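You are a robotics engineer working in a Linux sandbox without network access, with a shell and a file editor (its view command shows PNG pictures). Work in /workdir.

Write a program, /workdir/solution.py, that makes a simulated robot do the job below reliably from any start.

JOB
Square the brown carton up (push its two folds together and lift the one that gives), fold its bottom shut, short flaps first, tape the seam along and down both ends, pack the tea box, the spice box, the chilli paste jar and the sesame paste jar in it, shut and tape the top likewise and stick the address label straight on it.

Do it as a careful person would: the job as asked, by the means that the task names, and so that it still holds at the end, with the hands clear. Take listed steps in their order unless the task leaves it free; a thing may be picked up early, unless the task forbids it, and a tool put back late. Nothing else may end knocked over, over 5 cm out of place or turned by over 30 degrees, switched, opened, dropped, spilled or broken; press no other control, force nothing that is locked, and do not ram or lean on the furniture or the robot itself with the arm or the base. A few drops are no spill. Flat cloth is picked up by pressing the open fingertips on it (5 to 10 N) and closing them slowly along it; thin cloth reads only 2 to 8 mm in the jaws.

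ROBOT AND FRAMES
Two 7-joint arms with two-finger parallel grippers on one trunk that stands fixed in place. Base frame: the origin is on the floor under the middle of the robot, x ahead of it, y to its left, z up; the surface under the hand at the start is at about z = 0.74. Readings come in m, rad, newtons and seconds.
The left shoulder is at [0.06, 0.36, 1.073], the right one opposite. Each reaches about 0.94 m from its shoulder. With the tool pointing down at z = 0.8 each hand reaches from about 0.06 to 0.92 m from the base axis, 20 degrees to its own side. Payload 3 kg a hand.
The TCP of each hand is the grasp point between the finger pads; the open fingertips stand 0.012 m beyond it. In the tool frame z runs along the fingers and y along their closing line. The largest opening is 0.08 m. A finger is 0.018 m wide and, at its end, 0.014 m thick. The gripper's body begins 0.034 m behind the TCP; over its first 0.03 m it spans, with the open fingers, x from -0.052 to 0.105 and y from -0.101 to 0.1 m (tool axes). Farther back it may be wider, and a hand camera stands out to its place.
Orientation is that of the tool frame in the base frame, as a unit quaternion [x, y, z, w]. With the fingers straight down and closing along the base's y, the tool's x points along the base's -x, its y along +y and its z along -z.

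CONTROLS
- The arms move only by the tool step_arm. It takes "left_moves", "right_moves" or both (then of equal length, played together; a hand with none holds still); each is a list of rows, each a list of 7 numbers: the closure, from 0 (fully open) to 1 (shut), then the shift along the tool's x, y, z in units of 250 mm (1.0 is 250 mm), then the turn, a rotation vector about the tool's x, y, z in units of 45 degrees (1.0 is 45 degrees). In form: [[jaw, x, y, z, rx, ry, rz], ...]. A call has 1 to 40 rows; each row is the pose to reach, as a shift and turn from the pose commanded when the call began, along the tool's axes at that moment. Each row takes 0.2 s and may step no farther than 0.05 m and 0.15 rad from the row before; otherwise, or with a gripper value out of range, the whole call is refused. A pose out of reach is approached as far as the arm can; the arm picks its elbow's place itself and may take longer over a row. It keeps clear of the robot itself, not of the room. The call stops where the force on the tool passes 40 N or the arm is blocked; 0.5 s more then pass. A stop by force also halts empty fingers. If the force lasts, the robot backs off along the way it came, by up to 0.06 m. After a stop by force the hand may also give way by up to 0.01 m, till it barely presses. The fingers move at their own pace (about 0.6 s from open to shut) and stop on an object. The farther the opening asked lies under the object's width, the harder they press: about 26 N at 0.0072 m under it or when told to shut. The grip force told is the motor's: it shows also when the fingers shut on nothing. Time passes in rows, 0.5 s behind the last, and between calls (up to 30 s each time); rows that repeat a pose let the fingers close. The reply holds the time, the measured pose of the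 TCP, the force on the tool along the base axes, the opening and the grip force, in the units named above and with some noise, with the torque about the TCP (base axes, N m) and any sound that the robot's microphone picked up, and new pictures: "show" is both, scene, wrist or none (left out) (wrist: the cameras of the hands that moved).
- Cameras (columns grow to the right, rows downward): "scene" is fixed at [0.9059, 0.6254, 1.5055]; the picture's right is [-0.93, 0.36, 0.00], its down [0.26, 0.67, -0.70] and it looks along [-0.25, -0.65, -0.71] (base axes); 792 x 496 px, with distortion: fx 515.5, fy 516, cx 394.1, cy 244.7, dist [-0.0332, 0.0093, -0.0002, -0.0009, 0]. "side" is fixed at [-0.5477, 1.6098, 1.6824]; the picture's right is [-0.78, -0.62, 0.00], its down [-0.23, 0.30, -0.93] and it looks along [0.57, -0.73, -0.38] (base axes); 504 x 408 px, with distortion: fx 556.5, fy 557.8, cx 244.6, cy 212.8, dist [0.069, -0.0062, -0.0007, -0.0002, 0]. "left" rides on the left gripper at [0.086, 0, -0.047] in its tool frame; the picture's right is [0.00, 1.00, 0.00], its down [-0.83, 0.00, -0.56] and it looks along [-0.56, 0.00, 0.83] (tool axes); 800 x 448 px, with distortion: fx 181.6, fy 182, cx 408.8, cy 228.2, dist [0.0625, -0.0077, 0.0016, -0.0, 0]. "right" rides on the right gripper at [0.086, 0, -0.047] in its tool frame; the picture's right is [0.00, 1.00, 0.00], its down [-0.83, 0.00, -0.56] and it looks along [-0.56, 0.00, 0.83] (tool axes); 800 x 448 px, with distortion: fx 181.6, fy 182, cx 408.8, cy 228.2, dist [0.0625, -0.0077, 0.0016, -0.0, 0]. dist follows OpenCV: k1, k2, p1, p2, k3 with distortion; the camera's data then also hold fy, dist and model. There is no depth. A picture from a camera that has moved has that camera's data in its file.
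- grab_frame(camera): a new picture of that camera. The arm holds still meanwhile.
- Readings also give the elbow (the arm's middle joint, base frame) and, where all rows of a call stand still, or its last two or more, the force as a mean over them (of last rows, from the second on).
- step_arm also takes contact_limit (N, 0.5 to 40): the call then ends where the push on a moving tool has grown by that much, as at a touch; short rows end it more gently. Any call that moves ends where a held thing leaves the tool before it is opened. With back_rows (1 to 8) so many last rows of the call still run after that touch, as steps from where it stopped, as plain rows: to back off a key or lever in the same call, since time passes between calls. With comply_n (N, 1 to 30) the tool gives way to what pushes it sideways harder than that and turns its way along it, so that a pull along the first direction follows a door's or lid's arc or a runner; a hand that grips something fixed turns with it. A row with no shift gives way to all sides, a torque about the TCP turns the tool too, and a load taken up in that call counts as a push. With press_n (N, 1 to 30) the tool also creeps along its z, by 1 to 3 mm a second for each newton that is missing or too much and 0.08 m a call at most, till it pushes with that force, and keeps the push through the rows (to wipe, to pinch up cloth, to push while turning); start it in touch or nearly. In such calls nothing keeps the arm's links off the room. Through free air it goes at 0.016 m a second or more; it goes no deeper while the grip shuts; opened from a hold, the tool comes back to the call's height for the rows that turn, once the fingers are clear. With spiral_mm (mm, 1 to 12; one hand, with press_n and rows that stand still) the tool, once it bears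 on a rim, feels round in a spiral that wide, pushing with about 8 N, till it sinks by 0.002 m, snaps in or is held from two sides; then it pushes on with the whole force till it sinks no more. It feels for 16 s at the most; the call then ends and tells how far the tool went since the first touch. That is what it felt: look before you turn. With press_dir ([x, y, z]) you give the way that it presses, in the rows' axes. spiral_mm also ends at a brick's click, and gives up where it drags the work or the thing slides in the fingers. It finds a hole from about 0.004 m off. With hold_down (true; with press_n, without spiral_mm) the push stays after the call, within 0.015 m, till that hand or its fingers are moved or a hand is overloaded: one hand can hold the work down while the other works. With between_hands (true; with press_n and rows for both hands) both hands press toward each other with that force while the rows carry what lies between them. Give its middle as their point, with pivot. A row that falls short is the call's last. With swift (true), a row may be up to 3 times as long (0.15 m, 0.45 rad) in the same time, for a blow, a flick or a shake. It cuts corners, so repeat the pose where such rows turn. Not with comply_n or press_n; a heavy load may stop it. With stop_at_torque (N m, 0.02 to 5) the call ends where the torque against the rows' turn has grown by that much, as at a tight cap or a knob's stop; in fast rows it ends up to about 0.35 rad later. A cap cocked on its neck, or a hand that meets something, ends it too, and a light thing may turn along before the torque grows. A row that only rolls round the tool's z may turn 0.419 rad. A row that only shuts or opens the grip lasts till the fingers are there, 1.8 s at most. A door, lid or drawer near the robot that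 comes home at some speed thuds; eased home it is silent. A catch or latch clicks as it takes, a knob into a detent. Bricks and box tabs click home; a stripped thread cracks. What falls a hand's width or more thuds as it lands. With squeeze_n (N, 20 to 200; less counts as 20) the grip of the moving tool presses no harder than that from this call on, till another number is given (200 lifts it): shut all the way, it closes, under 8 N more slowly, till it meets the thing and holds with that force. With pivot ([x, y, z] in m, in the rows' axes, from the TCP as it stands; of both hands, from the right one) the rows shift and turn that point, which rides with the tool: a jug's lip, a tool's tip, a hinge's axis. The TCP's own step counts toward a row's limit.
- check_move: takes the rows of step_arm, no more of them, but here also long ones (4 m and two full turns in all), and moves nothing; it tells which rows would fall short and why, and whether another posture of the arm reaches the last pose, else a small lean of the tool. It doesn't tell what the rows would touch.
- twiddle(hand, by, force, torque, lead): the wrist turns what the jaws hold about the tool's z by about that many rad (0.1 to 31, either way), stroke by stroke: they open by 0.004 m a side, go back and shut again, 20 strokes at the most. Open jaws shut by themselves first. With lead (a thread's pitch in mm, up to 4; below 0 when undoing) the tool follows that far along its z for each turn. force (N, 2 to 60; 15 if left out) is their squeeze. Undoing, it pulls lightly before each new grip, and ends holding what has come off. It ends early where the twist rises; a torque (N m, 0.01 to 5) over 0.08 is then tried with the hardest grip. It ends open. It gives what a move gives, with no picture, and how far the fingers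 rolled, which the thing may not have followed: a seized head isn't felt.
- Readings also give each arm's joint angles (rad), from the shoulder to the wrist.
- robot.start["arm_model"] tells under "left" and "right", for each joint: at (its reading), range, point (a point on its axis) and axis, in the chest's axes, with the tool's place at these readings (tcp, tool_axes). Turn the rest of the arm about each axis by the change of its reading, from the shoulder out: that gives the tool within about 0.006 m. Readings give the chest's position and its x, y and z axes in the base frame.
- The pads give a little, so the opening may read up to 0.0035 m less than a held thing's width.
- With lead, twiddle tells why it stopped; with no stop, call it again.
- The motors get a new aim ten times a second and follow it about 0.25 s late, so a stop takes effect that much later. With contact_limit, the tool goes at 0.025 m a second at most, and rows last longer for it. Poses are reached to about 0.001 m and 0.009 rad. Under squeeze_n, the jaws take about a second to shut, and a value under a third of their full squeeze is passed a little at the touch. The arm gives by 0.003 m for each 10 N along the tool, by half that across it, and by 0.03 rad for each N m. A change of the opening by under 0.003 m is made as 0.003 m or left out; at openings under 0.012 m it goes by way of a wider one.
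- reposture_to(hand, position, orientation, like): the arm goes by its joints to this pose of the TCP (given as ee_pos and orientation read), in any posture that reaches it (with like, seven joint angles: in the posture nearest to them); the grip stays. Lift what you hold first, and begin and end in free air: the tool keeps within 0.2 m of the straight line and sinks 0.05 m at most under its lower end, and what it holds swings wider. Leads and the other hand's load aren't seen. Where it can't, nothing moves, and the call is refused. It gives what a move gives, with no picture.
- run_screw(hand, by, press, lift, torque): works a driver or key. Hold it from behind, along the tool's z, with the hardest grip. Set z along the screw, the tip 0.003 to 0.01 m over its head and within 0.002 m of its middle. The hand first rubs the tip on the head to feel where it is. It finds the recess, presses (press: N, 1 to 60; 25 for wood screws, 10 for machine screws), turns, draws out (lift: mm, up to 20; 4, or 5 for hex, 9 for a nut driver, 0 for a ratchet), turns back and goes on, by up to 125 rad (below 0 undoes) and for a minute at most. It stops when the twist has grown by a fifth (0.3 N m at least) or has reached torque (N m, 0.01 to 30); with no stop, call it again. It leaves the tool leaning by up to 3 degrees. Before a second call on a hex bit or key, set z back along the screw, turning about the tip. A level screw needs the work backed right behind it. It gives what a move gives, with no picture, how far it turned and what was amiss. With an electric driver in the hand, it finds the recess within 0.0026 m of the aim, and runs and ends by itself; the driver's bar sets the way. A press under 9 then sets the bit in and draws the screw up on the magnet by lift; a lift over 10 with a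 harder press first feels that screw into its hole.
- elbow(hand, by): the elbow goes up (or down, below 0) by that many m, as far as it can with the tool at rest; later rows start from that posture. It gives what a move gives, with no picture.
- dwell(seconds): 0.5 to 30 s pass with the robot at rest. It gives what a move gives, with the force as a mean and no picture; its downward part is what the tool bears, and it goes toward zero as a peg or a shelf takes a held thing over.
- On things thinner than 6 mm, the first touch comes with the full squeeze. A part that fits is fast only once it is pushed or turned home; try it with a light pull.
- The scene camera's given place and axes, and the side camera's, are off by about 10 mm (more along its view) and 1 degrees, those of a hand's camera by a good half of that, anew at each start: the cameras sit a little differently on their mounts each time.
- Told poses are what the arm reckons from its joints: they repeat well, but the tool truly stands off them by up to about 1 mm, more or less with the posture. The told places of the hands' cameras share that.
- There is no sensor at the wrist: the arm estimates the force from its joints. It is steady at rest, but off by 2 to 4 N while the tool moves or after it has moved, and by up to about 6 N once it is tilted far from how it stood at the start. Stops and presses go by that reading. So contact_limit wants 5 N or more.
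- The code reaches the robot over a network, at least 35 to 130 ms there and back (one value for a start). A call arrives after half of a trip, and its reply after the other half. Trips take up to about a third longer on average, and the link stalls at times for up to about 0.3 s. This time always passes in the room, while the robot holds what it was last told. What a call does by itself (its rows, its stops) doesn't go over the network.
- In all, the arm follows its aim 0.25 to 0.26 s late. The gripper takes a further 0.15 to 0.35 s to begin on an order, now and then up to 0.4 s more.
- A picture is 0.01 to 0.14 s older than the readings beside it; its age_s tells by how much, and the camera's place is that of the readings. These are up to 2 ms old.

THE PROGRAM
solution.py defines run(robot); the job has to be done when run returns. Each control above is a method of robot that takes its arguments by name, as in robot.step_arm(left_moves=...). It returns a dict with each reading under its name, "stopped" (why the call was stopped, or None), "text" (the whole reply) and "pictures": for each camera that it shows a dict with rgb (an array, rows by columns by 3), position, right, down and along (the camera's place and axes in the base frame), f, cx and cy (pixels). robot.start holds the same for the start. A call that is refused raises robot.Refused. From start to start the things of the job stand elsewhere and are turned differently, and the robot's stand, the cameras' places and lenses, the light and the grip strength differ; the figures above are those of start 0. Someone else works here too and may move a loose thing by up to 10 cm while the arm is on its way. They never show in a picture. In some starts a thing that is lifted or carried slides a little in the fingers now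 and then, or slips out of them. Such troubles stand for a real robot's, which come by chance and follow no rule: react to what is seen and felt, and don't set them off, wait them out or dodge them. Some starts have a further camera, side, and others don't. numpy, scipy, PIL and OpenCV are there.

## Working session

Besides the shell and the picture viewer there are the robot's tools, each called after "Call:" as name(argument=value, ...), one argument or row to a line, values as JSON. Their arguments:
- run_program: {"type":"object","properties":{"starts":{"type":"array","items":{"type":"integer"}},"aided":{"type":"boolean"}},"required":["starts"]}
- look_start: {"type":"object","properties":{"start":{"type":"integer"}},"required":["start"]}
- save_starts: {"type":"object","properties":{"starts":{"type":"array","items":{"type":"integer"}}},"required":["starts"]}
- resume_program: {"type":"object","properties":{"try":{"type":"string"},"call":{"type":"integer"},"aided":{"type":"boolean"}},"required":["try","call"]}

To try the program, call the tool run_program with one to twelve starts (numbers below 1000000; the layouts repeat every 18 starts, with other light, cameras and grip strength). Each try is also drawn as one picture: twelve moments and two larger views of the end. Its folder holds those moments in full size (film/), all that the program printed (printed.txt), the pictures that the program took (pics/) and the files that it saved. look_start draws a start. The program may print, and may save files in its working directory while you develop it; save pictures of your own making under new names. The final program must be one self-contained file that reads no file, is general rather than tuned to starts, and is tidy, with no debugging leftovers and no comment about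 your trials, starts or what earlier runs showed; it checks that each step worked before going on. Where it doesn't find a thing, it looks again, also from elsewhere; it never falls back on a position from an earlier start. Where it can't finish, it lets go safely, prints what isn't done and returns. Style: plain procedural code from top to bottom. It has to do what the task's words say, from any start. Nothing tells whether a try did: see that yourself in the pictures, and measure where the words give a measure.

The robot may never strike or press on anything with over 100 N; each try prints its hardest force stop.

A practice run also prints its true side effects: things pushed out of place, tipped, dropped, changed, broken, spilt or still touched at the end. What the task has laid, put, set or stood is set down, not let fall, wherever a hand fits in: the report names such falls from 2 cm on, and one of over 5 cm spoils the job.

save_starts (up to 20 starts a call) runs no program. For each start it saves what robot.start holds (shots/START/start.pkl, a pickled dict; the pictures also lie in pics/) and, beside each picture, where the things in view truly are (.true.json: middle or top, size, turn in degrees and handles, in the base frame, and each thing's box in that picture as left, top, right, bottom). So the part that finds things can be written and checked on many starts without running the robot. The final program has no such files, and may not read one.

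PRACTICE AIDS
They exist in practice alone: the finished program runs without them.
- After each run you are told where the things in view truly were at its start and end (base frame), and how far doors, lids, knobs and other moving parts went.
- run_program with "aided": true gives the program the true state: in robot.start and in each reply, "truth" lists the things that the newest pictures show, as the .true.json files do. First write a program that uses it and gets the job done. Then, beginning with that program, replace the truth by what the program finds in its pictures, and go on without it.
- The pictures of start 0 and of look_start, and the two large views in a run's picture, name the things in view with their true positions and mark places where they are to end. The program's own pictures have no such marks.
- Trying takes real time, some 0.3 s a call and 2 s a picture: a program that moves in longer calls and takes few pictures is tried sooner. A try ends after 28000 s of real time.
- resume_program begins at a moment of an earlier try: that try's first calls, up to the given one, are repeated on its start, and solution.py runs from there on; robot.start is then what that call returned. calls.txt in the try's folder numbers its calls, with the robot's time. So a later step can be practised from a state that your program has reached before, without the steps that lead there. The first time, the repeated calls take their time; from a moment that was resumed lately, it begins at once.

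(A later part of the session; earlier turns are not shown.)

```bash
cd /workdir && ls && wc -l src/*.py && cat src/a_base.py
```

```text
__pycache__
b.py
cam.py
cart.py
cartons.py
dev
dl.sh
e_tmp.py
ed.py
ends.py
fall.py
fin.py
goods.py
gp.py
gunr.py
keep
kin.py
layouts.pkl
lg.sh
mk.py
mk.sh
mont.py
mounts.pkl
o1.txt
o2.txt
off.py
out.sh
pics
rl.sh
runs
shots
sm.sh
snd.sh
solution.py
src
start0
t1.py
t2.py
t3.py
t4.py
t5.py
t6.py
tipv.py
tl.sh
truth.py
x1.py
x2.py
x3.py
x4.py
x5.py
x6.py
x7.py
x8.py
   206 src/a_base.py
   148 src/b_cam.py
   150 src/c_see.py
   254 src/d_things.py
   397 src/e_steps.py
   263 src/f_flaps.py
   614 src/g_tape.py
  2032 total
"""Sets up the flat carton, tapes its bottom, packs it, tapes its top and sticks the label on it.

Lengths are in metres, angles in degrees, places in the base frame.
"""
import cv2
import numpy as np
from scipy.optimize import least_squares
from scipy.spatial.transform import Rotation

TABLE = 0.74
HANDS = ('left', 'right')
SIDE = {'left': 1, 'right': -1}
X, Y, Z = np.eye(3)

state = {}


# ---------------------------------------------------------------- geometry

def vec(*values):
    return np.array(values, float)


def unit(v):
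    return v / np.linalg.norm(v, axis=-1, keepdims=True)


def sin(angle):
    return np.sin(np.radians(angle))


def cos(angle):
    return np.cos(np.radians(angle))


def wrap(angle, period=360):
    return (angle + period / 2) % period - period / 2


def rot(axis, angle):
    return Rotation.from_rotvec(axis * np.radians(angle)).as_matrix()


def down(yaw=0):
    """Tool axes with the fingers pointing down; at yaw 0 the hand camera is on the robot's side."""
    return rot(Z, yaw) @ np.diag([-1.0, 1.0, -1.0])


def bearing(hand, point):
    """Direction of a point as seen from that arm's shoulder."""
    return np.degrees(np.arctan2(point[1] - 0.36 * SIDE[hand], point[0] - 0.06))


# ---------------------------------------------------------------- moving

def measured(hand):
    reply = state['reply']
    return vec(*reply[hand + '_ee_pos']), Rotation.from_quat(reply[hand + '_orientation']).as_matrix()


def force(hand):
    return vec(*state['reply'][hand + '_wrist_force'])


def opening(hand):
    return state['reply'][hand + '_width']


def aim(hand):
    """The (position, axes, jaw) that the hand was last told to take."""
    return state['aim'][hand]


def accept_pose(hand, share=1.0):
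    """Shifts the aim toward the measured pose, as the robot itself does at a stop."""
    (position, axes, jaw), (true_position, true_axes) = aim(hand), measured(hand)
    turn = Rotation.from_matrix(axes.T @ true_axes).as_rotvec()
    state['aim'][hand] = position + share * (true_position - position), axes @ Rotation.from_rotvec(share * turn).as_matrix(), jaw


def accept_poses():
    for hand in HANDS:
        accept_pose(hand)


def interpolate(paths, speed, turn):
    """Cuts the hands' waypoints into rows of equal number; None in a waypoint keeps that value."""
    now = {hand: aim(hand) for hand in paths}
    rows = {hand: [] for hand in paths}
    for index in range(max(map(len, paths.values()))):
        goals, turns, count = {}, {}, 1
        for hand, path in paths.items():
            given = (*path[min(index, len(path) - 1)], None, None)
            goals[hand] = tuple(old if new is None else new for old, new in zip(now[hand], given))
            turns[hand] = Rotation.from_matrix(now[hand][1].T @ goals[hand][1]).as_rotvec()
            pace = min(speed, 0.12 if goals[hand][0][2] < TABLE + 0.07 else 0.245)
            count = max(count, np.linalg.norm(goals[hand][0] - now[hand][0]) / (0.2 * pace),
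                        np.linalg.norm(turns[hand]) / min(0.145, 0.2 * turn))
        for share in np.linspace(0, 1, int(np.ceil(count - 1e-6)) + 1)[1:]:
            for hand, (position, axes, _) in now.items():
                rows[hand].append((position + share * (goals[hand][0] - position),
                                   axes @ Rotation.from_rotvec(share * turns[hand]).as_matrix(), goals[hand][2]))
        now = goals
    return rows


def try_move(left=None, right=None, speed=0.22, turn=0.72, hold=0, show=None, **options):
    """Moves the hands through waypoints (position, axes, jaw). Returns why they stopped short, or None."""
    paths = {hand: [path] if isinstance(path, tuple) else path
             for hand, path in zip(HANDS, (left, right)) if path is not None}
    rows = {hand: poses + poses[-1:] * hold for hand, poses in interpolate(paths, speed, turn).items()}
    while any(rows.values()):
        steps = {}
        for hand, poses in rows.items():
            origin, base, _ = aim(hand)
            steps[hand] = np.array([[jaw, *(base.T @ (position - origin) / 0.25),
                                     *(Rotation.from_matrix(base.T @ axes).as_rotvec(degrees=True) / 45)]
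                                    for position, axes, jaw in poses[:40]])
        count = min(np.cumprod(np.linalg.norm(step[:, 4:], axis=1) < 2.9).sum() for step in steps.values())
        arguments = {hand + '_moves': step[:count].tolist() for hand, step in steps.items()}
        for hand, poses in rows.items():
            state['aim'][hand], rows[hand] = poses[count - 1], poses[count:]
        if show and not any(rows.values()):
            arguments['show'] = show
        reply = state['reply'] = state['robot'].step_arm(**arguments, **options)
        stopped = reply['stopped'] or ('a pose was out of reach' if 'out of reach' in reply['text'] else None)
        if stopped:
            accept_poses()
            return stopped
    return None


def move(**arguments):
    stopped = try_move(**arguments)
    if stopped:
        raise RuntimeError(stopped)


def move_both(path, **arguments):
    """Moves each hand through the waypoints that path(hand) gives."""
    move(**{hand: path(hand) for hand in HANDS}, **arguments)


def shifted(pose, by, jaw=None):
    return pose[0] + by, pose[1], pose[2] if jaw is None else jaw


def at_height(pose, height):
    return shifted(pose, Z * (height - pose[0][2]))


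def heading(axes):
    return np.degrees(np.arctan2(-axes[1, 0], -axes[0, 0]))


def twist(hand, position, axes):
    """How far a downward hand's last joint is from the middle of its range, which ends at 164 degrees."""
    return wrap(heading(axes) - bearing(hand, position) + 45 * SIDE[hand])


def stretch(hand, position, axes):
    """Distance from the shoulder to the wrist, which cannot pass 0.72."""
    arm = position - 0.207 * axes[:, 2] - vec(0.06, 0.36 * SIDE[hand], 1.073)
    return np.linalg.norm(arm - 0.088 * unit(arm - (arm @ axes[:, 2]) * axes[:, 2]))


def within_reach(hand, pose):
    """The pose, drawn in toward the shoulder as far as the arm needs."""
    for _ in range(30):
        if stretch(hand, *pose[:2]) > 0.7:
            pose = shifted(pose, rot(Z, bearing(hand, pose[0])) @ X * -0.01)
    return pose


def route(hand, goal):
    """Waypoints to a goal that turn a downward hand the way its last joint allows."""
    position, axes, _ = aim(hand)
    turn = twist(hand, *goal[:2]) + bearing(hand, goal[0]) - twist(hand, position, axes) - bearing(hand, position)
    return [((position + goal[0]) / 2, down(heading(axes) + turn / 2), goal[2]), goal] if abs(turn) > 150 else [goal]


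def reposture(hand, pose, inward=0):
    """Takes a downward pose in free air by way of the joints, with the wrist unwound and the elbow swung inward by that angle."""
    position, axes, _ = pose
    like = [np.radians(inward - SIDE[hand] * bearing(hand, position)), 0.2, np.radians(-inward), 1.9, 0, 1.0,
            np.radians(SIDE[hand] * twist(hand, position, axes) - 45)]
    try:
        state['reply'] = state['robot'].reposture_to(hand=hand, position=position.tolist(), like=list(map(float, like)),
                                                     orientation=Rotation.from_matrix(axes).as_quat().tolist())
    except state['robot'].Refused:
        return
    state['aim'][hand] = position, axes, aim(hand)[2]
    if state['reply']['stopped']:
        accept_poses()


def relax(hand):
    """Brings the elbow back where it has wandered sideways."""
    if abs(state['reply'][hand + '_joint angles'][2]) > 0.55:
        reposture(hand, aim(hand))


def begin(robot):
    state.clear()
    state.update(robot=robot, reply=robot.start, mount={hand: np.zeros(6) for hand in HANDS}, packed=set(), wall=-0.52)
    state['aim'] = {hand: (*measured(hand), 0.0) for hand in HANDS}
```

```bash
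cd /workdir && cat src/b_cam.py src/c_see.py
```

```text
# ---------------------------------------------------------------- hand cameras

def block(low, high):
    """The eight corners of an axis-parallel block."""
    return np.array([[x, y, z] for x in (low[0], high[0]) for y in (low[1], high[1]) for z in (low[2], high[2])])


def drum(x, y, radius, low, high):
    """Points on the two rims of an upright cylinder."""
    return np.array([[x + radius * cos(a), y + radius * sin(a), z] for a in range(0, 360, 15) for z in (low, high)])


def hand_solids(hand):
    """Generous convex solids around the fingers, the gripper's body, the camera, the wrist and a held good."""
    position, axes = measured(hand)
    half = opening(hand) / 2
    finger = np.vstack([block((-0.012, half - 0.003, 0.015), (0.012, half + 0.018, -0.01)),
                        block((-0.014, half - 0.003, -0.025), (0.014, half + 0.03, -0.04))])
    solids = [finger, finger * [1, -1, 1], block((-0.055, -0.105, -0.036), (0.034, 0.105, -0.13)),
              block((0.1, -0.03, -0.05), (0.12, 0.03, -0.12)), drum(0, 0, 0.06, -0.11, -0.28)]
    if hand == 'left' and aim(hand)[2] == 1:
        solids.append(block((-0.04, -half - 0.004, -0.02), (0.04, half + 0.004, 0.07)))
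    return [position + solid @ axes.T for solid in solids]


def camera(view):
    """Place and axes (right, down, along) of a view, corrected for how the camera sits on its mount."""
    error = state['mount'][view['hand']]
    return view['place'] + view['axes'] @ error[:3], view['axes'] @ Rotation.from_rotvec(error[3:]).as_matrix()


def project(view, points):
    local = (points - view['camera'][0]) @ view['camera'][1]
    return local[..., :2] / np.maximum(local[..., 2:], 0.004) * view['focal'] + view['centre']


def draw(view, solids):
    """Mask of the pixels that the convex solids cover."""
    mask = np.zeros(view['rgb'].shape[:2], np.uint8)
    for solid in solids:
        if ((solid - view['camera'][0]) @ view['camera'][1][:, 2]).min() > 0.004:
            cv2.fillConvexPoly(mask, cv2.convexHull(np.int32(project(view, solid) * 16)), 1, shift=4)
    return mask > 0


def update_view(view):
    view['camera'] = camera(view)
    view['clear'] = view['covered'] & ~draw(view, view['hands'])


def take_views(hands):
    """The undistorted pictures of these hands' cameras from the last reply, with the hands masked."""
    views = []
    for hand in hands:
        picture = state['reply']['pictures'][hand]
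        lens = np.array([[picture['f'], 0, picture['cx']], [0, picture.get('fy', picture['f']), picture['cy']], [0, 0, 1]])
        size = picture['rgb'].shape[1::-1]
        u, v = cv2.initUndistortRectifyMap(lens, vec(*picture.get('dist', [0] * 5)), None, lens, size, cv2.CV_32FC1)
        axes = Rotation.from_matrix(np.column_stack([picture[key] for key in ('right', 'down', 'along')])).as_matrix()
        views.append(dict(hand=hand, place=vec(*picture['position']), axes=axes, focal=np.diag(lens)[:2],
                          centre=lens[:2, 2], rgb=cv2.remap(np.ascontiguousarray(picture['rgb']), u, v, cv2.INTER_CUBIC),
                          covered=(u > 1) & (v > 2) & (u < size[0] - 2) & (v < size[1] - 2),
                          hands=[solid for each in HANDS if each in (hand, 'left') or aim(each)[2] < 1
                                 for solid in hand_solids(each)]))
        update_view(views[-1])
    return views


def look(**poses):
    """Moves the named hands to these poses, as far as their reach and a wall on the right allow, and returns their views."""
    poses = {hand: shifted(pose, Y * max(0, state['wall'] + 0.13 - pose[0][1])) for hand, pose in poses.items()}
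    move(**{hand: route(hand, within_reach(hand, pose)) for hand, pose in poses.items()}, hold=1, show='wrist')
    for hand in poses:
        accept_pose(hand, 0.5)
    return take_views(poses)


def sample(view, image, points):
    """An image's values where a grid of points falls in the view."""
    pixels = np.float32(np.clip(project(view, points), -9, 9999))
    return cv2.remap(np.float32(image), pixels[..., 0], pixels[..., 1], cv2.INTER_LINEAR)


def features(view, axes):
    """Directions (camera axes) and descriptors of the features seen when the view is turned to look along axes."""
    steps = np.arange(-400, 400) / 230
    grid = np.stack([*np.meshgrid(steps, steps[100:-100]), np.ones((600, 800))], -1) @ axes.T + view['camera'][0]
    grey = np.uint8(255 * (sample(view, view['rgb'][..., 1], grid) / 255) ** 0.7)
    usable = cv2.erode(np.uint8(sample(view, view['clear'], grid) > 0.99), np.ones((13, 13), np.uint8))
    sift = cv2.SIFT_create(600, contrastThreshold=0.02, enable_precise_upscale=True)
    points = {point.pt: cv2.KeyPoint(*point.pt, point.size, 0, 0, point.octave)
              for point in sift.detect(grey, usable) if point.size < 12}
    if len(points) < 3:
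        return None
    points, descriptors = sift.compute(grey, list(points.values()))
    directions = np.array([[(point.pt[0] - 400) / 230, (point.pt[1] - 300) / 230, 1] for point in points])
    return unit(directions) @ axes.T @ view['camera'][1], descriptors


def match_features(views):
    """Features seen in two views, as arrays of both views' numbers and of both directions."""
    numbers, directions = [], []
    for tilt in (0, -55, 70):
        found = [(number, *seen) for number, view in enumerate(views) if (seen := features(view, rot(Y, tilt) @ down(90)))]
        for count, (first, rays, descriptors) in enumerate(found):
            for second, other_rays, other_descriptors in found[:count]:
                for best, runner_up in cv2.BFMatcher().knnMatch(descriptors, other_descriptors, 2):
                    if best.distance < 0.7 * runner_up.distance:
                        numbers.append((first, second))
                        directions.append((rays[best.queryIdx], other_rays[best.trainIdx]))
    return np.array(numbers), np.array(directions)


def calibrate(views, matches, flat=None):
    """Finds how both cameras sit on their mounts, and returns the places of the features.

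    The two rays to a feature must meet and, where the flat carton's pose is given, its print must lie at its true height.
    """
    numbers, directions = matches
    spread = np.tile([0.005] * 3 + [0.01] * 3, 2)

    def meet(errors):
        state['mount'] = dict(zip(HANDS, np.split(errors * spread, 2)))
        places, axes = (np.array(part)[numbers] for part in zip(*map(camera, views)))
        a, b = np.einsum('nkij,nkj->kni', axes, directions)
        base, normal = places[:, 1] - places[:, 0], np.cross(a, b)
        angles = (normal * unit(base)).sum(1) / np.sqrt(2.02 - (a * unit(base)).sum(1) ** 2 - (b * unit(base)).sum(1) ** 2)
        depth = (np.cross(base, b) * normal).sum(1) / ((normal ** 2).sum(1) + 1e-9)
        return angles, places[:, 0] + a * depth[:, None], np.linalg.norm(normal, axis=1)

    def misses(errors):
        angles, points, _ = meet(errors)
        return np.concatenate([angles, 1.5 * (points[printed, 2] - TABLE - 0.0125), errors * 0.0007])

    errors = np.concatenate([state['mount'][hand] for hand in HANDS]) / spread
    angles, points, parallax = meet(errors)
    printed = np.zeros(len(angles), bool)
    if flat is not None:
        local = (points - placed([0, -0.075, 0.0125], flat)) @ rot(Z, flat[2])
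        printed = (abs(local) < [0.045, 0.08, 0.025]).all(1) & (abs(angles) < 0.004) & (parallax > 0.3)
    for scale in (0.01, 0.004, 0.002):
        errors = least_squares(misses, errors, loss='cauchy', f_scale=scale, max_nfev=30).x
    angles, points, parallax = meet(errors)
    for view in views:
        update_view(view)
    return points[(abs(angles) < 0.003) & (parallax > 0.2)]


# ---------------------------------------------------------------- finding things

# Ranges of log(red / green), log(green / blue) and brightness, all relative to the grey table top.
# Overexposed pixels count as brightness 8.
COLOURS = {
    'brown': ((0.09, 0.33), (0.12, 0.50), (0.25, 9)),
    'green': ((-2, -0.17), (0.07, 2), (0, 9)),
    'yellow': ((0.08, 0.39), (0.58, 3), (0.4, 9)),
    'gold': ((-0.08, 0.19), (0.20, 0.80), (0.6, 9)),
    'brass': ((0.05, 0.27), (0.50, 0.95), (0.4, 9)),
    'amber': ((0.22, 0.42), (0.45, 3), (0.85, 9)),
    'glare': ((-0.15, 0.2), (-0.15, 0.8), (7, 9)),
    'red': ((0.45, 3), (-0.3, 0.4), (0.2, 9)),
    'orange': ((0.29, 0.56), (0.42, 1.2), (0.2, 9)),
    'reddish': ((0.22, 3), (-0.3, 3), (0.2, 9)),
    'yellowish': ((-0.08, 3), (0.19, 3), (0.2, 9)),
    'black': ((-0.2, 0.25), (-0.3, 0.3), (-1, 0.6)),
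    'dark': ((-0.25, 0.05), (-0.3, 0.08), (-1, 0.95)),
    'white': ((-0.07, 0.09), (-0.06, 0.13), (1.15, 9)),
    'steel': ((-2, 0.16), (-2, 0.25), (0.3, 9)),
    'grey': ((-0.23, 0.09), (-0.15, 0.14), (0.45, 9)),
}


def balance(views):
    """Takes each camera's colour cast and brightness from the grey table ahead of the robot."""
    state['grey'] = {}
    for hand in HANDS:
        pixels = np.vstack([view['rgb'][draw(view, [block((0.55, -0.4, TABLE), (0.75, 0.2, TABLE))]) & view['clear']]
                            for view in views if view['hand'] == hand]) + 1.0
        pixels = pixels[np.ptp(pixels, axis=1) < 0.3 * pixels.max(1)]
        state['grey'][hand] = np.median(pixels / pixels[:, 1:2], 0) * np.median(pixels[:, 1])


def likeness(view, colours):
    """For each pixel, from 0 to 1, how well it fits any of the named colours."""
    if colours not in view:
        image = cv2.GaussianBlur(np.float32(view['rgb'] / state['grey'][view['hand']]), (0, 0), 0.7) + 0.04
        brightness = np.where(view['rgb'][..., 1] > 228, 8, image.max(2))
        values = np.log(image[..., 0] / image[..., 1]), np.log(image[..., 1] / image[..., 2]), brightness
        view[colours] = np.max([np.min([np.clip(0.5 + np.minimum(value - low, high - value) / soft, 0, 1)
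                                        for value, (low, high), soft in zip(values, COLOURS[name], (0.06, 0.1, 0.3))], 0)
                                for name in colours.split()], 0)
    return view[colours]


def agreement(views, colours, points):
    """The mean likeness of a grid of points over the views that see them."""
    total = sum(sample(view, likeness(view, colours) * view['clear'], points) for view in views)
    return (total + 0.03) / (sum(sample(view, view['clear'], points) for view in views) + 0.1)


def level_grid(xs, ys, height):
    return np.stack([*np.meshgrid(xs, ys, indexing='ij'), np.full((len(xs), len(ys)), height)], -1)


def placed(points, pose):
    """Points of a thing that stands on the table at pose (x, y, yaw)."""
    return np.asarray(points) @ rot(Z, pose[2]).T + vec(pose[0], pose[1], TABLE)


def best_of(candidates):
    return max(candidates, key=lambda candidate: candidate[1])


def candidates(views, probes, around, reach, yaws, step=0.004):
    """Yields the poses within reach at which every probe (colours, points of the thing) shows its colours.

    Each comes with its score, the best first.
    """
    margin = int(max(np.linalg.norm(points[:, :2], axis=1).max() for _, points in probes) / step) + 2
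    xs, ys = (around[i] + step * np.arange(-int(reach / step) - margin, int(reach / step) + margin + 1) for i in (0, 1))
    layers = {(colours, height): agreement(views, colours, level_grid(xs, ys, TABLE + height))
              for colours, points in probes for height in set(points[:, 2].round(3))}
    size, scores = len(xs) - 2 * margin, []
    for yaw in yaws:
        score = 1
        for colours, points in probes:
            cells = np.rint(points @ rot(Z, yaw).T / step).astype(int) + margin
            score = score * sum(layers[colours, height][i:i + size, j:j + size]
                                for (i, j, _), height in zip(cells, points[:, 2].round(3))) / len(points)
        scores.append(cv2.GaussianBlur(score, (0, 0), 1) ** (1 / len(probes)))
    scores = np.array(scores)
    for _ in range(4):
        k, i, j = np.unravel_index(scores.argmax(), scores.shape)
        yield vec(xs[i + margin], ys[j + margin], yaws[k]), scores[k, i, j]
        scores[:, max(0, i - 8):i + 9, max(0, j - 8):j + 9] = 0


def search(*arguments):
    return next(candidates(*arguments))


def find_outline(view, solids, colours, span):
    """Follows the solids' outline and looks up to span pixels across it for the edge at which the colours end.

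    Returns the edge points as rows (two corner numbers, share between them, normal, pixel) and how many were tried.
    """
    corners, spots, first = project(view, np.vstack(solids)), [], 0
    for solid in solids:
        hull = first + cv2.convexHull(np.float32(corners[first:first + len(solid)]), returnPoints=False)[:, 0]
        for i, j in zip(hull, np.roll(hull, -1)):
            length = np.linalg.norm(corners[j] - corners[i])
            if 0.7 < length < 1500:
                count = int(length / 4) + 1
                spots += [(i, j, (k + 0.5) / count, *((corners[j] - corners[i])[::-1] * [1, -1] / length)) for k in range(count)]
        first += len(solid)
    if not spots:
        return np.zeros((0, 7)), 0
    spots = np.array(spots)
    middle = corners[spots[:, 0].astype(int)] * (1 - spots[:, 2:3]) + corners[spots[:, 1].astype(int)] * spots[:, 2:3]
    offsets = np.arange(-span - 4, span + 4.1, 0.5)
    line = np.float32(np.clip(middle[:, None] + offsets[:, None] * spots[:, None, 3:5], -9, 9999))
    covered, clear, like, rgb = (cv2.remap(np.float32(image), line[..., 0], line[..., 1], cv2.INTER_LINEAR)
                                 for image in (draw(view, solids), view['clear'], likeness(view, colours), view['rgb']))
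    tried = (covered[:, (offsets >= 2.5) & (offsets <= 4)].max(1) < 0.5) & (clear[:, abs(offsets) < 5].min(1) > 0.9)
    ends = cv2.filter2D(like, -1, np.array([[1] * 6 + [0] * 5 + [-1] * 6]) / 6)
    slope = np.linalg.norm(cv2.filter2D(rgb, -1, np.array([[1, 2, 2, 0, -2, -2, -1]]) / 5), axis=2)
    peak = (slope >= np.roll(slope, 1, 1)) & (slope > np.roll(slope, -1, 1)) & (abs(offsets) <= span) & (ends > 0.35)
    score = peak * ends * np.sqrt(slope) / (1 + (offsets / span) ** 2)
    found = np.flatnonzero(tried & (score.max(1) > 0))
    best = score[found].argmax(1)
    before, at, after = (slope[found, best + k] for k in (-1, 0, 1))
    shift = offsets[best] + 0.25 * (before - after) / (before - 2 * at + after - 1e-9)
    return np.column_stack([spots[found], middle[found] + shift[:, None] * spots[found, 3:5]]), tried.sum()


def fit(views, shape, colours, guess, spread, spans=(10, 6, 3, 3)):
    """Adjusts the values given to shape() till its outline lies on the edges seen.

    Returns the values and the share of the outline that the pictures confirm.
    """
    guess, spread, change, share = vec(*guess), vec(*spread), np.zeros(len(guess)), 0
    for span in spans:
        edges = [find_outline(view, shape(guess + change * spread), colours, span) for view in views]

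        def misses(trial):
            points, gaps = np.vstack(shape(guess + trial * spread)), []
            for view, (edge, _) in zip(views, edges):
                a, b = project(view, points)[edge[:, :2].T.astype(int)]
                gaps.append(((a + (b - a) * edge[:, 2:3] - edge[:, 5:]) * edge[:, 3:5]).sum(1))
            gaps = np.concatenate(gaps) * 3 / span
            return np.concatenate([trial, np.sign(gaps) * np.sqrt(np.log1p(gaps ** 2)) * span / 3])

        result = least_squares(misses, change, max_nfev=15)
        change = result.x
        share = (abs(result.fun[len(guess):]) < 1.27).sum() / max(20, sum(tried for _, tried in edges))
    return guess + change * spread, share
```

```bash
cd /workdir && cat src/d_things.py
```

```text
# Goods: length, width (across which they are gripped), height, and the colours of body, top and outline.
GOODS = {
    'tea box': (0.070, 0.048, 0.075, 'green', 'green', 'green'),
    'spice box': (0.062, 0.040, 0.070, 'yellowish', 'yellow', 'yellowish'),
    'chilli paste jar': (0.054, 0.054, 0.074, 'red', 'gold glare', 'reddish yellowish glare'),
    'sesame paste jar': (0.052, 0.052, 0.066, 'black', 'gold glare', 'black yellowish glare'),
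}
FLOOR = 0.008
# How a good can rest: upright, its top toward the yaw with a narrow or a broad side up, or upside down.
RESTS = [np.eye(3), rot(Y, 90), rot(Y, 90) @ rot(Z, 90), rot(Y, 180)]


def good_solid(name):
    length, width, height = GOODS[name][:3]
    if length == width:
        return drum(0, 0, width / 2, 0, height)
    return block((-length / 2, -width / 2, 0), (length / 2, width / 2, height))


def good_size(name, pose):
    return abs(RESTS[int(pose[3])]).round() @ GOODS[name][:3]


def on_good(name, points, pose):
    """Points of the good that rests at pose (x, y, yaw, rest)."""
    return placed((points - Z * GOODS[name][2] / 2) @ RESTS[int(pose[3])].T + Z * good_size(name, pose)[2] / 2, pose)


def fit_good(views, name, place, rest):
    """Poses near a place at which the outline of the good in this rest fits, each with the share that is confirmed."""
    outline, solid = GOODS[name][5], good_solid(name)
    core = on_good(name, 0.9 * solid + 0.1 * solid.mean(0), (0, 0, 0, rest))
    core[:, 2] = (2 * (core[:, 2] - TABLE)).round(2) / 2
    guesses = [search(views, [(outline, core)], place, 0.03, range(turn, turn + 45, 9), 0.003)[0]
               for turn in range(0, 1 if 'jar' in name and rest in (0, 3) else 180, 45)]
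    return [fit(views, lambda values: [on_good(name, solid, (*values, rest))], outline, guess, (0.02, 0.02, 30), (12, 8, 5, 3))
            for guess in guesses]


def find_good(views, name, around, reach):
    """Pose of an upright good, its length along the yaw, or None. A whole pose given as around is tried as well."""
    length, width, height, body, top, outline = GOODS[name]
    solid = good_solid(name)
    probes = [(top, np.vstack([solid[1::2] * [scale, scale, 1] for scale in (0.6, 0.9)])), (body, solid[1::2] * [0.7, 0.7, 0.25]),
              ('grey', drum(0, 0, 0.055, height, height)[::4])]
    for place, score in candidates(views, probes, around, reach, [0] if length == width else range(0, 180, 10), 0.003):
        fits = [fit(views, lambda values: [placed(solid, values)], outline, guess, (0.02, 0.02, 20),
                    (8, 5, 3, 3) if len(views) > 1 else (12, 12, 8, 5, 3, 3)) for guess in (place, around[:3]) if len(guess) == 3]
        pose, share = best_of(fits if best_of(fits)[1] > 0.65 else fits + fit_good(views, name, place, 0))
        state['note'] = score, share
        if score > 0.4 and share > 0.5:
            return vec(*pose, 0)
    return None


def right_way_up(views, name, pose):
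    """From -1 to 1, how much more a jar's lid or a box's bar codes show where they should than at the other end."""
    length, width, height = GOODS[name][:3]
    if length == width:
        colours, marks = 'gold brass glare', drum(0, 0, width / 2 - 0.002, height - 0.009, height - 0.002)
        normals = unit(marks * [1, 1, 0] + Z * 0.02)
    else:
        colours = 'grey'
        marks = np.vstack([block((-length / 2, -y, 0.15 * height), (length / 2, y, 0.3 * height)) for y in np.linspace(0.001, 0.012, 6)])
        normals = unit(marks * X)
    points, opposite = (on_good(name, each, pose)[None] for each in (marks, marks * [1, 1, -1] + Z * height))
    contrasts = []
    for view in views:
        facing = ((on_good(name, marks + normals, pose) - points) * unit(view['camera'][0] - points)).sum(-1) > 0.2
        contrasts += list((agreement([view], colours, points) - agreement([view], colours, opposite))[facing])
    return sum(contrasts) / (len(contrasts) + 1)


def find_fallen(views, name, around, reach):
    """Pose of a good that may rest on any of its sides, or None."""
    probes = [(GOODS[name][3].replace('ish', ''), drum(0, 0, 0.012, 0.02, 0.035)), ('grey brown', drum(0, 0, 0.08, 0.03, 0.03))]
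    fits = []
    for place, score in candidates(views, probes, around, reach, [0]):
        for rest in range(4 * (score > 0.4)):
            for pose, share in fit_good(views, name, place, rest):
                for each in (vec(*pose, rest), vec(*pose + Z * 180, rest)):
                    fits.append((each, share + 0.4 * right_way_up(views, name, each) + score / 2 + 0.05 * (rest == 0)))
    state['note'] = [max((f[1] for f in fits if f[0][3] == r), default=0) for r in range(4)]
    return best_of(fits + [(None, 0.85)])[0]


def find_packed(views, name, around, reach):
    """Pose of a good that stands upright in the carton, by its top, or None."""
    colours = GOODS[name][4].replace('gold', 'brass').replace('yellow', 'amber')
    top = good_solid(name)[1::2] + Z * FLOOR
    probes = [(colours, np.vstack([top * [scale, scale, 1] for scale in (0.4, 0.85)]))]
    for pose, score in candidates(views, probes, around, reach, range(0, 180, 10), 0.003):
        pose, share = fit(views, lambda values: [placed(top, values)], colours, pose, (0.01, 0.01, 10), (8, 5, 3, 3))
        state['note'] = score, share
        if score > 0.6 and share > 0.5 and all(np.linalg.norm(pose[:2] - state['places'][other][:2]) > 0.03 for other in state['packed']):
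            return vec(*pose, 0)
    return None


def find_flat(views, around, reach):
    """Pose of the flat carton's middle; at yaw 0 its bottom flaps point at the robot."""
    inside = level_grid(np.linspace(-0.118, 0.118, 6), np.linspace(-0.173, 0.173, 8), 0.01).reshape(-1, 3)
    pose, score = search(views, [('brown', inside)], around, reach, range(-90, 90, 3))
    writing = level_grid(np.linspace(-0.02, 0.03, 20), np.linspace(-0.13, -0.02, 40), 0.0125)
    redness = [1 - agreement(views, 'brown', placed(writing, pose + [0, 0, turn])).mean() for turn in (0, 180)]
    pose[2] = wrap(pose[2] + 180 * np.argmax(redness))
    sheets = [block((-0.126, -0.03, 0), (0.126, 0.18, 0.0033)), block((-0.122, -0.18, 0.003), (0.122, -0.03, 0.006)),
              block((-0.122, 0.03, 0.007), (0.122, 0.18, 0.009)), block((-0.126, -0.18, 0.009), (0.126, 0.03, 0.0125))]
    pose, share = fit(views, lambda values: [placed(sheet, values) for sheet in sheets], 'brown', pose, (0.02, 0.02, 10))
    state['note'] = score, share, *redness
    return pose if score > 0.6 and share > 0.4 else None


# The tape gun's handle and roll, as it lies on its side.
GUN = [np.vstack([block((-0.151, -0.028, 0.016), (-0.03, -0.006, 0.042)), block((-0.151, -0.025, 0.013), (-0.03, -0.009, 0.045))]),
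       drum(0.037, 0.0095, 0.0538, 0.004, 0.054)]
# How it can rest, as a turn and the height of its middle: on that side, on the other, or on edge with its roll down or up.
GUN_RESTS = [(np.eye(3), 0.029), (rot(X, 180), 0.029), (rot(Y, -21.3) @ rot(X, -90), 0.049), (rot(Y, -6.8) @ rot(X, 90), 0.046)]


def on_gun(points, pose):
    """Points of the gun that rests at pose (x, y, yaw, rest)."""
    turn, height = GUN_RESTS[int(pose[3])]
    return placed((points - Z * 0.029) @ turn.T + Z * height, pose)


def find_gun(views, around, reach):
    """Pose of the tape gun, its roller toward the yaw, or None."""
    handle = 'red', level_grid(np.linspace(-0.145, -0.045, 8), [-0.022, -0.012], 0.029).reshape(-1, 3)
    roll, hub = (drum(0.037, 0.01, radius, 0.052, 0.052) for radius in (0.047, 0.025))
    band = 'orange', drum(0.037, 0.01, 0.045, 0.02, 0.04)
    marks = ([('orange', roll), ('red', hub)],
             [('orange brown', roll[roll[:, 1] > 0.03] - Z * 0.046), ('steel', hub[hub[:, 1] < 0.01] - Z * 0.046)], [band], [band])
    fits = [(None, 1.28)]
    for rest, probes in enumerate(marks):
        probes = [(colours, (on_gun(points, (0, 0, 0, rest)) * 2).round(2) / 2 - Z * TABLE) for colours, points in probes + [handle]]
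        pose, score = search(views, probes, around, reach, range(-180, 180, 3))
        if score > 0.62:
            pose, share = fit(views, lambda values: [on_gun(part, (*values, rest)) for part in GUN], 'reddish yellowish', pose, (0.02, 0.02, 10))
            fits.append((vec(*pose, rest), (score + share) * (share > 0.35)))
        if fits[-1][1] > 1.6:
            break
    state['note'] = [entry[1] for entry in fits[1:]]
    return best_of(fits)[0]


LABEL = block((-0.057, -0.038, 0), (0.057, 0.038, 0))[::2]


def find_label(views, around, reach):
    """Pose of the label on its feeder, which it overhangs toward the robot."""
    probes = [('white', level_grid(np.linspace(-0.052, 0.052, 7), [-0.034, 0.034], 0.075).reshape(-1, 3)),
              ('dark', level_grid(np.linspace(-0.02, 0.075, 5), [-0.05, 0.05], 0.07).reshape(-1, 3))]
    fits = []
    for first in range(-90, 90, 36):
        pose, score = search(views, probes, around, reach, range(first, first + 36, 6), 0.003)
        pose, share = fit(views, lambda values: [placed(LABEL + Z * 0.075, values)], 'white', pose, (0.02, 0.02, 15), (8, 6, 4, 3))
        fits.append((pose, score * share))
    pose, quality = best_of(fits)
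    state['note'] = [entry[1] for entry in fits]
    return pose if quality > 0.4 else None


def find_table_edge(views, y):
    """The x at which the table begins, near this y."""
    xs = np.arange(0.2, 0.75, 0.004)
    share = agreement(views, 'grey', level_grid(xs, y + np.arange(-0.3, 0.3, 0.004), TABLE)).mean(1)
    rise = np.convolve(share, [1] * 4 + [0.0] + [-1] * 4, 'same') + np.convolve(share, [0.3] * 12 + [0] + [-0.3] * 12, 'same')
    return xs[12 + rise[12:-12].argmax()]


def find_tube(views, around):
    """Pose of the wall that the opened carton lies on, and the angle to which its short walls are raised."""
    def shape(values):
        lower, upper = vec(0, 0, 0.0017), vec(0, -0.152 * cos(values[3]), 0.0017 + 0.152 * sin(values[3]))
        long, short = block((-0.126, -0.105, -0.0017), (0.126, 0.105, 0.0017)), block((-0.122, -0.108, 0), (0.122, 0.108, 0))
        return [placed(part, values) for part in (long + lower, long + upper, np.vstack([short + lower, short + upper]))]

    fits = []
    for raised in (85, 60, 35, 8):
        corners = np.vstack(shape((0, 0, 0, raised))[:2])[::2] - Z * TABLE
        pose, _ = search(views, [('brown', 0.9 * corners + 0.1 * corners.mean(0))], around, 0.12, around[2] + np.arange(-30, 31, 5))
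        fits.append(fit(views, shape, 'brown', (*pose, raised), (0.03, 0.03, 10, 20), (14, 10, 6, 3, 3)))
        if fits[-1][1] > 0.8:
            break
    values, share = best_of(fits)
    state['note'] = (share,)
    return values if share > 0.5 else None


# Half the carton's length and width, from its middle to the middle of a wall.
LONG, SHORT = 0.1065, 0.0765
FLAPS = {'left': Y, 'right': -Y, 'far': X, 'near': -X}


def hinge(flap):
    """Distance of an upper flap's hinge from the standing carton's axis, and its height over the table."""
    long_flap = state['carton']['lengthwise'] == (flap in HANDS)
    return (SHORT if long_flap else LONG), state['carton']['middle'] + (0.051 if long_flap else 0.047)


def carton_panels(values):
    """The standing carton's solids for (x, y, yaw, skew, sway of the flaps it stands on, four upper flap angles)."""
    middle, half = state['carton']['middle'], vec(hinge('far')[0], hinge('left')[0]) + 0.0015
    solids = [block((*-half, middle - 0.05), (*half, middle + 0.048))]
    for (flap, outward), angle in zip(FLAPS.items(), values[5:]):
        distance, height = hinge(flap)
        panels = [(height, Z * cos(angle) - outward * sin(angle))]
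        if middle > 0.1:
            panels.append((2 * middle - height, unit(abs(outward) * sin(values[4]) * (distance == SHORT) - Z)))
        for level, along in panels:
            across, width = np.cross(outward, Z), LONG + SHORT - distance - 0.003
            solids.append(outward * distance + Z * level + block((0, -width, -0.0017), (0.075, width, 0.0017))
                          @ [along, across, np.cross(along, across)])
    return [placed(solid + np.outer(solid[:, 1], X) * sin(values[3]), values) for solid in solids]


def find_carton(views, moved):
    """Updates what is known of the standing carton and returns it, or None if it doesn't look as expected.

    The flaps named in moved are looked for at any angle, the others near where they were.
    """
    carton = state['carton']
    spread = 0.02, 0.02, 8, 3, 3, *(15 if flap in moved else 3 for flap in FLAPS)

    def refined(guess):
        return fit(views, carton_panels, 'brown orange', guess, spread, (12, 8, 5, 3, 3))

    def support(guess):
        panels = carton_panels(guess)
        return sum(len(find_outline(view, panels, 'brown orange', 3)[0])
                   - (1 - likeness(view, 'brown orange')[draw(view, panels) & view['clear']]).sum() / 40 for view in views)

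    shape = 0, 0, *(carton['flaps'][flap] for flap in FLAPS)
    values, share = refined((*carton['pose'], *shape))
    if share < 0.8:
        corners = np.vstack([0.85 * solid + 0.15 * solid.mean(0) for solid in carton_panels((0, 0, 0, *shape))])
        corners[:, 2] = (corners[:, 2] - TABLE).round(2)
        pose, _ = search(views, [('brown orange', corners)], carton['pose'], 0.32, carton['pose'][2] + np.arange(-90, 90, 5))
        other, other_share = refined((*pose, *shape))
        if other_share > share + 0.1:
            values, share = other, other_share
    for index in (5 + list(FLAPS).index(flap) for flap in moved):
        trials = [np.where(np.arange(9) == index, angle, values) for angle in range(-60, 85, 8)]
        trial, points = best_of([(trial, support(trial)) for trial in trials])
        if points > support(values) + 20:
            values, share = refined(trial)
    state['note'] = (share, values[4] / 100)
    if share < 0.6:
        return None
    carton.update(pose=values[:3], skew=values[3], flaps=dict(zip(FLAPS, values[5:])))
    return carton
```

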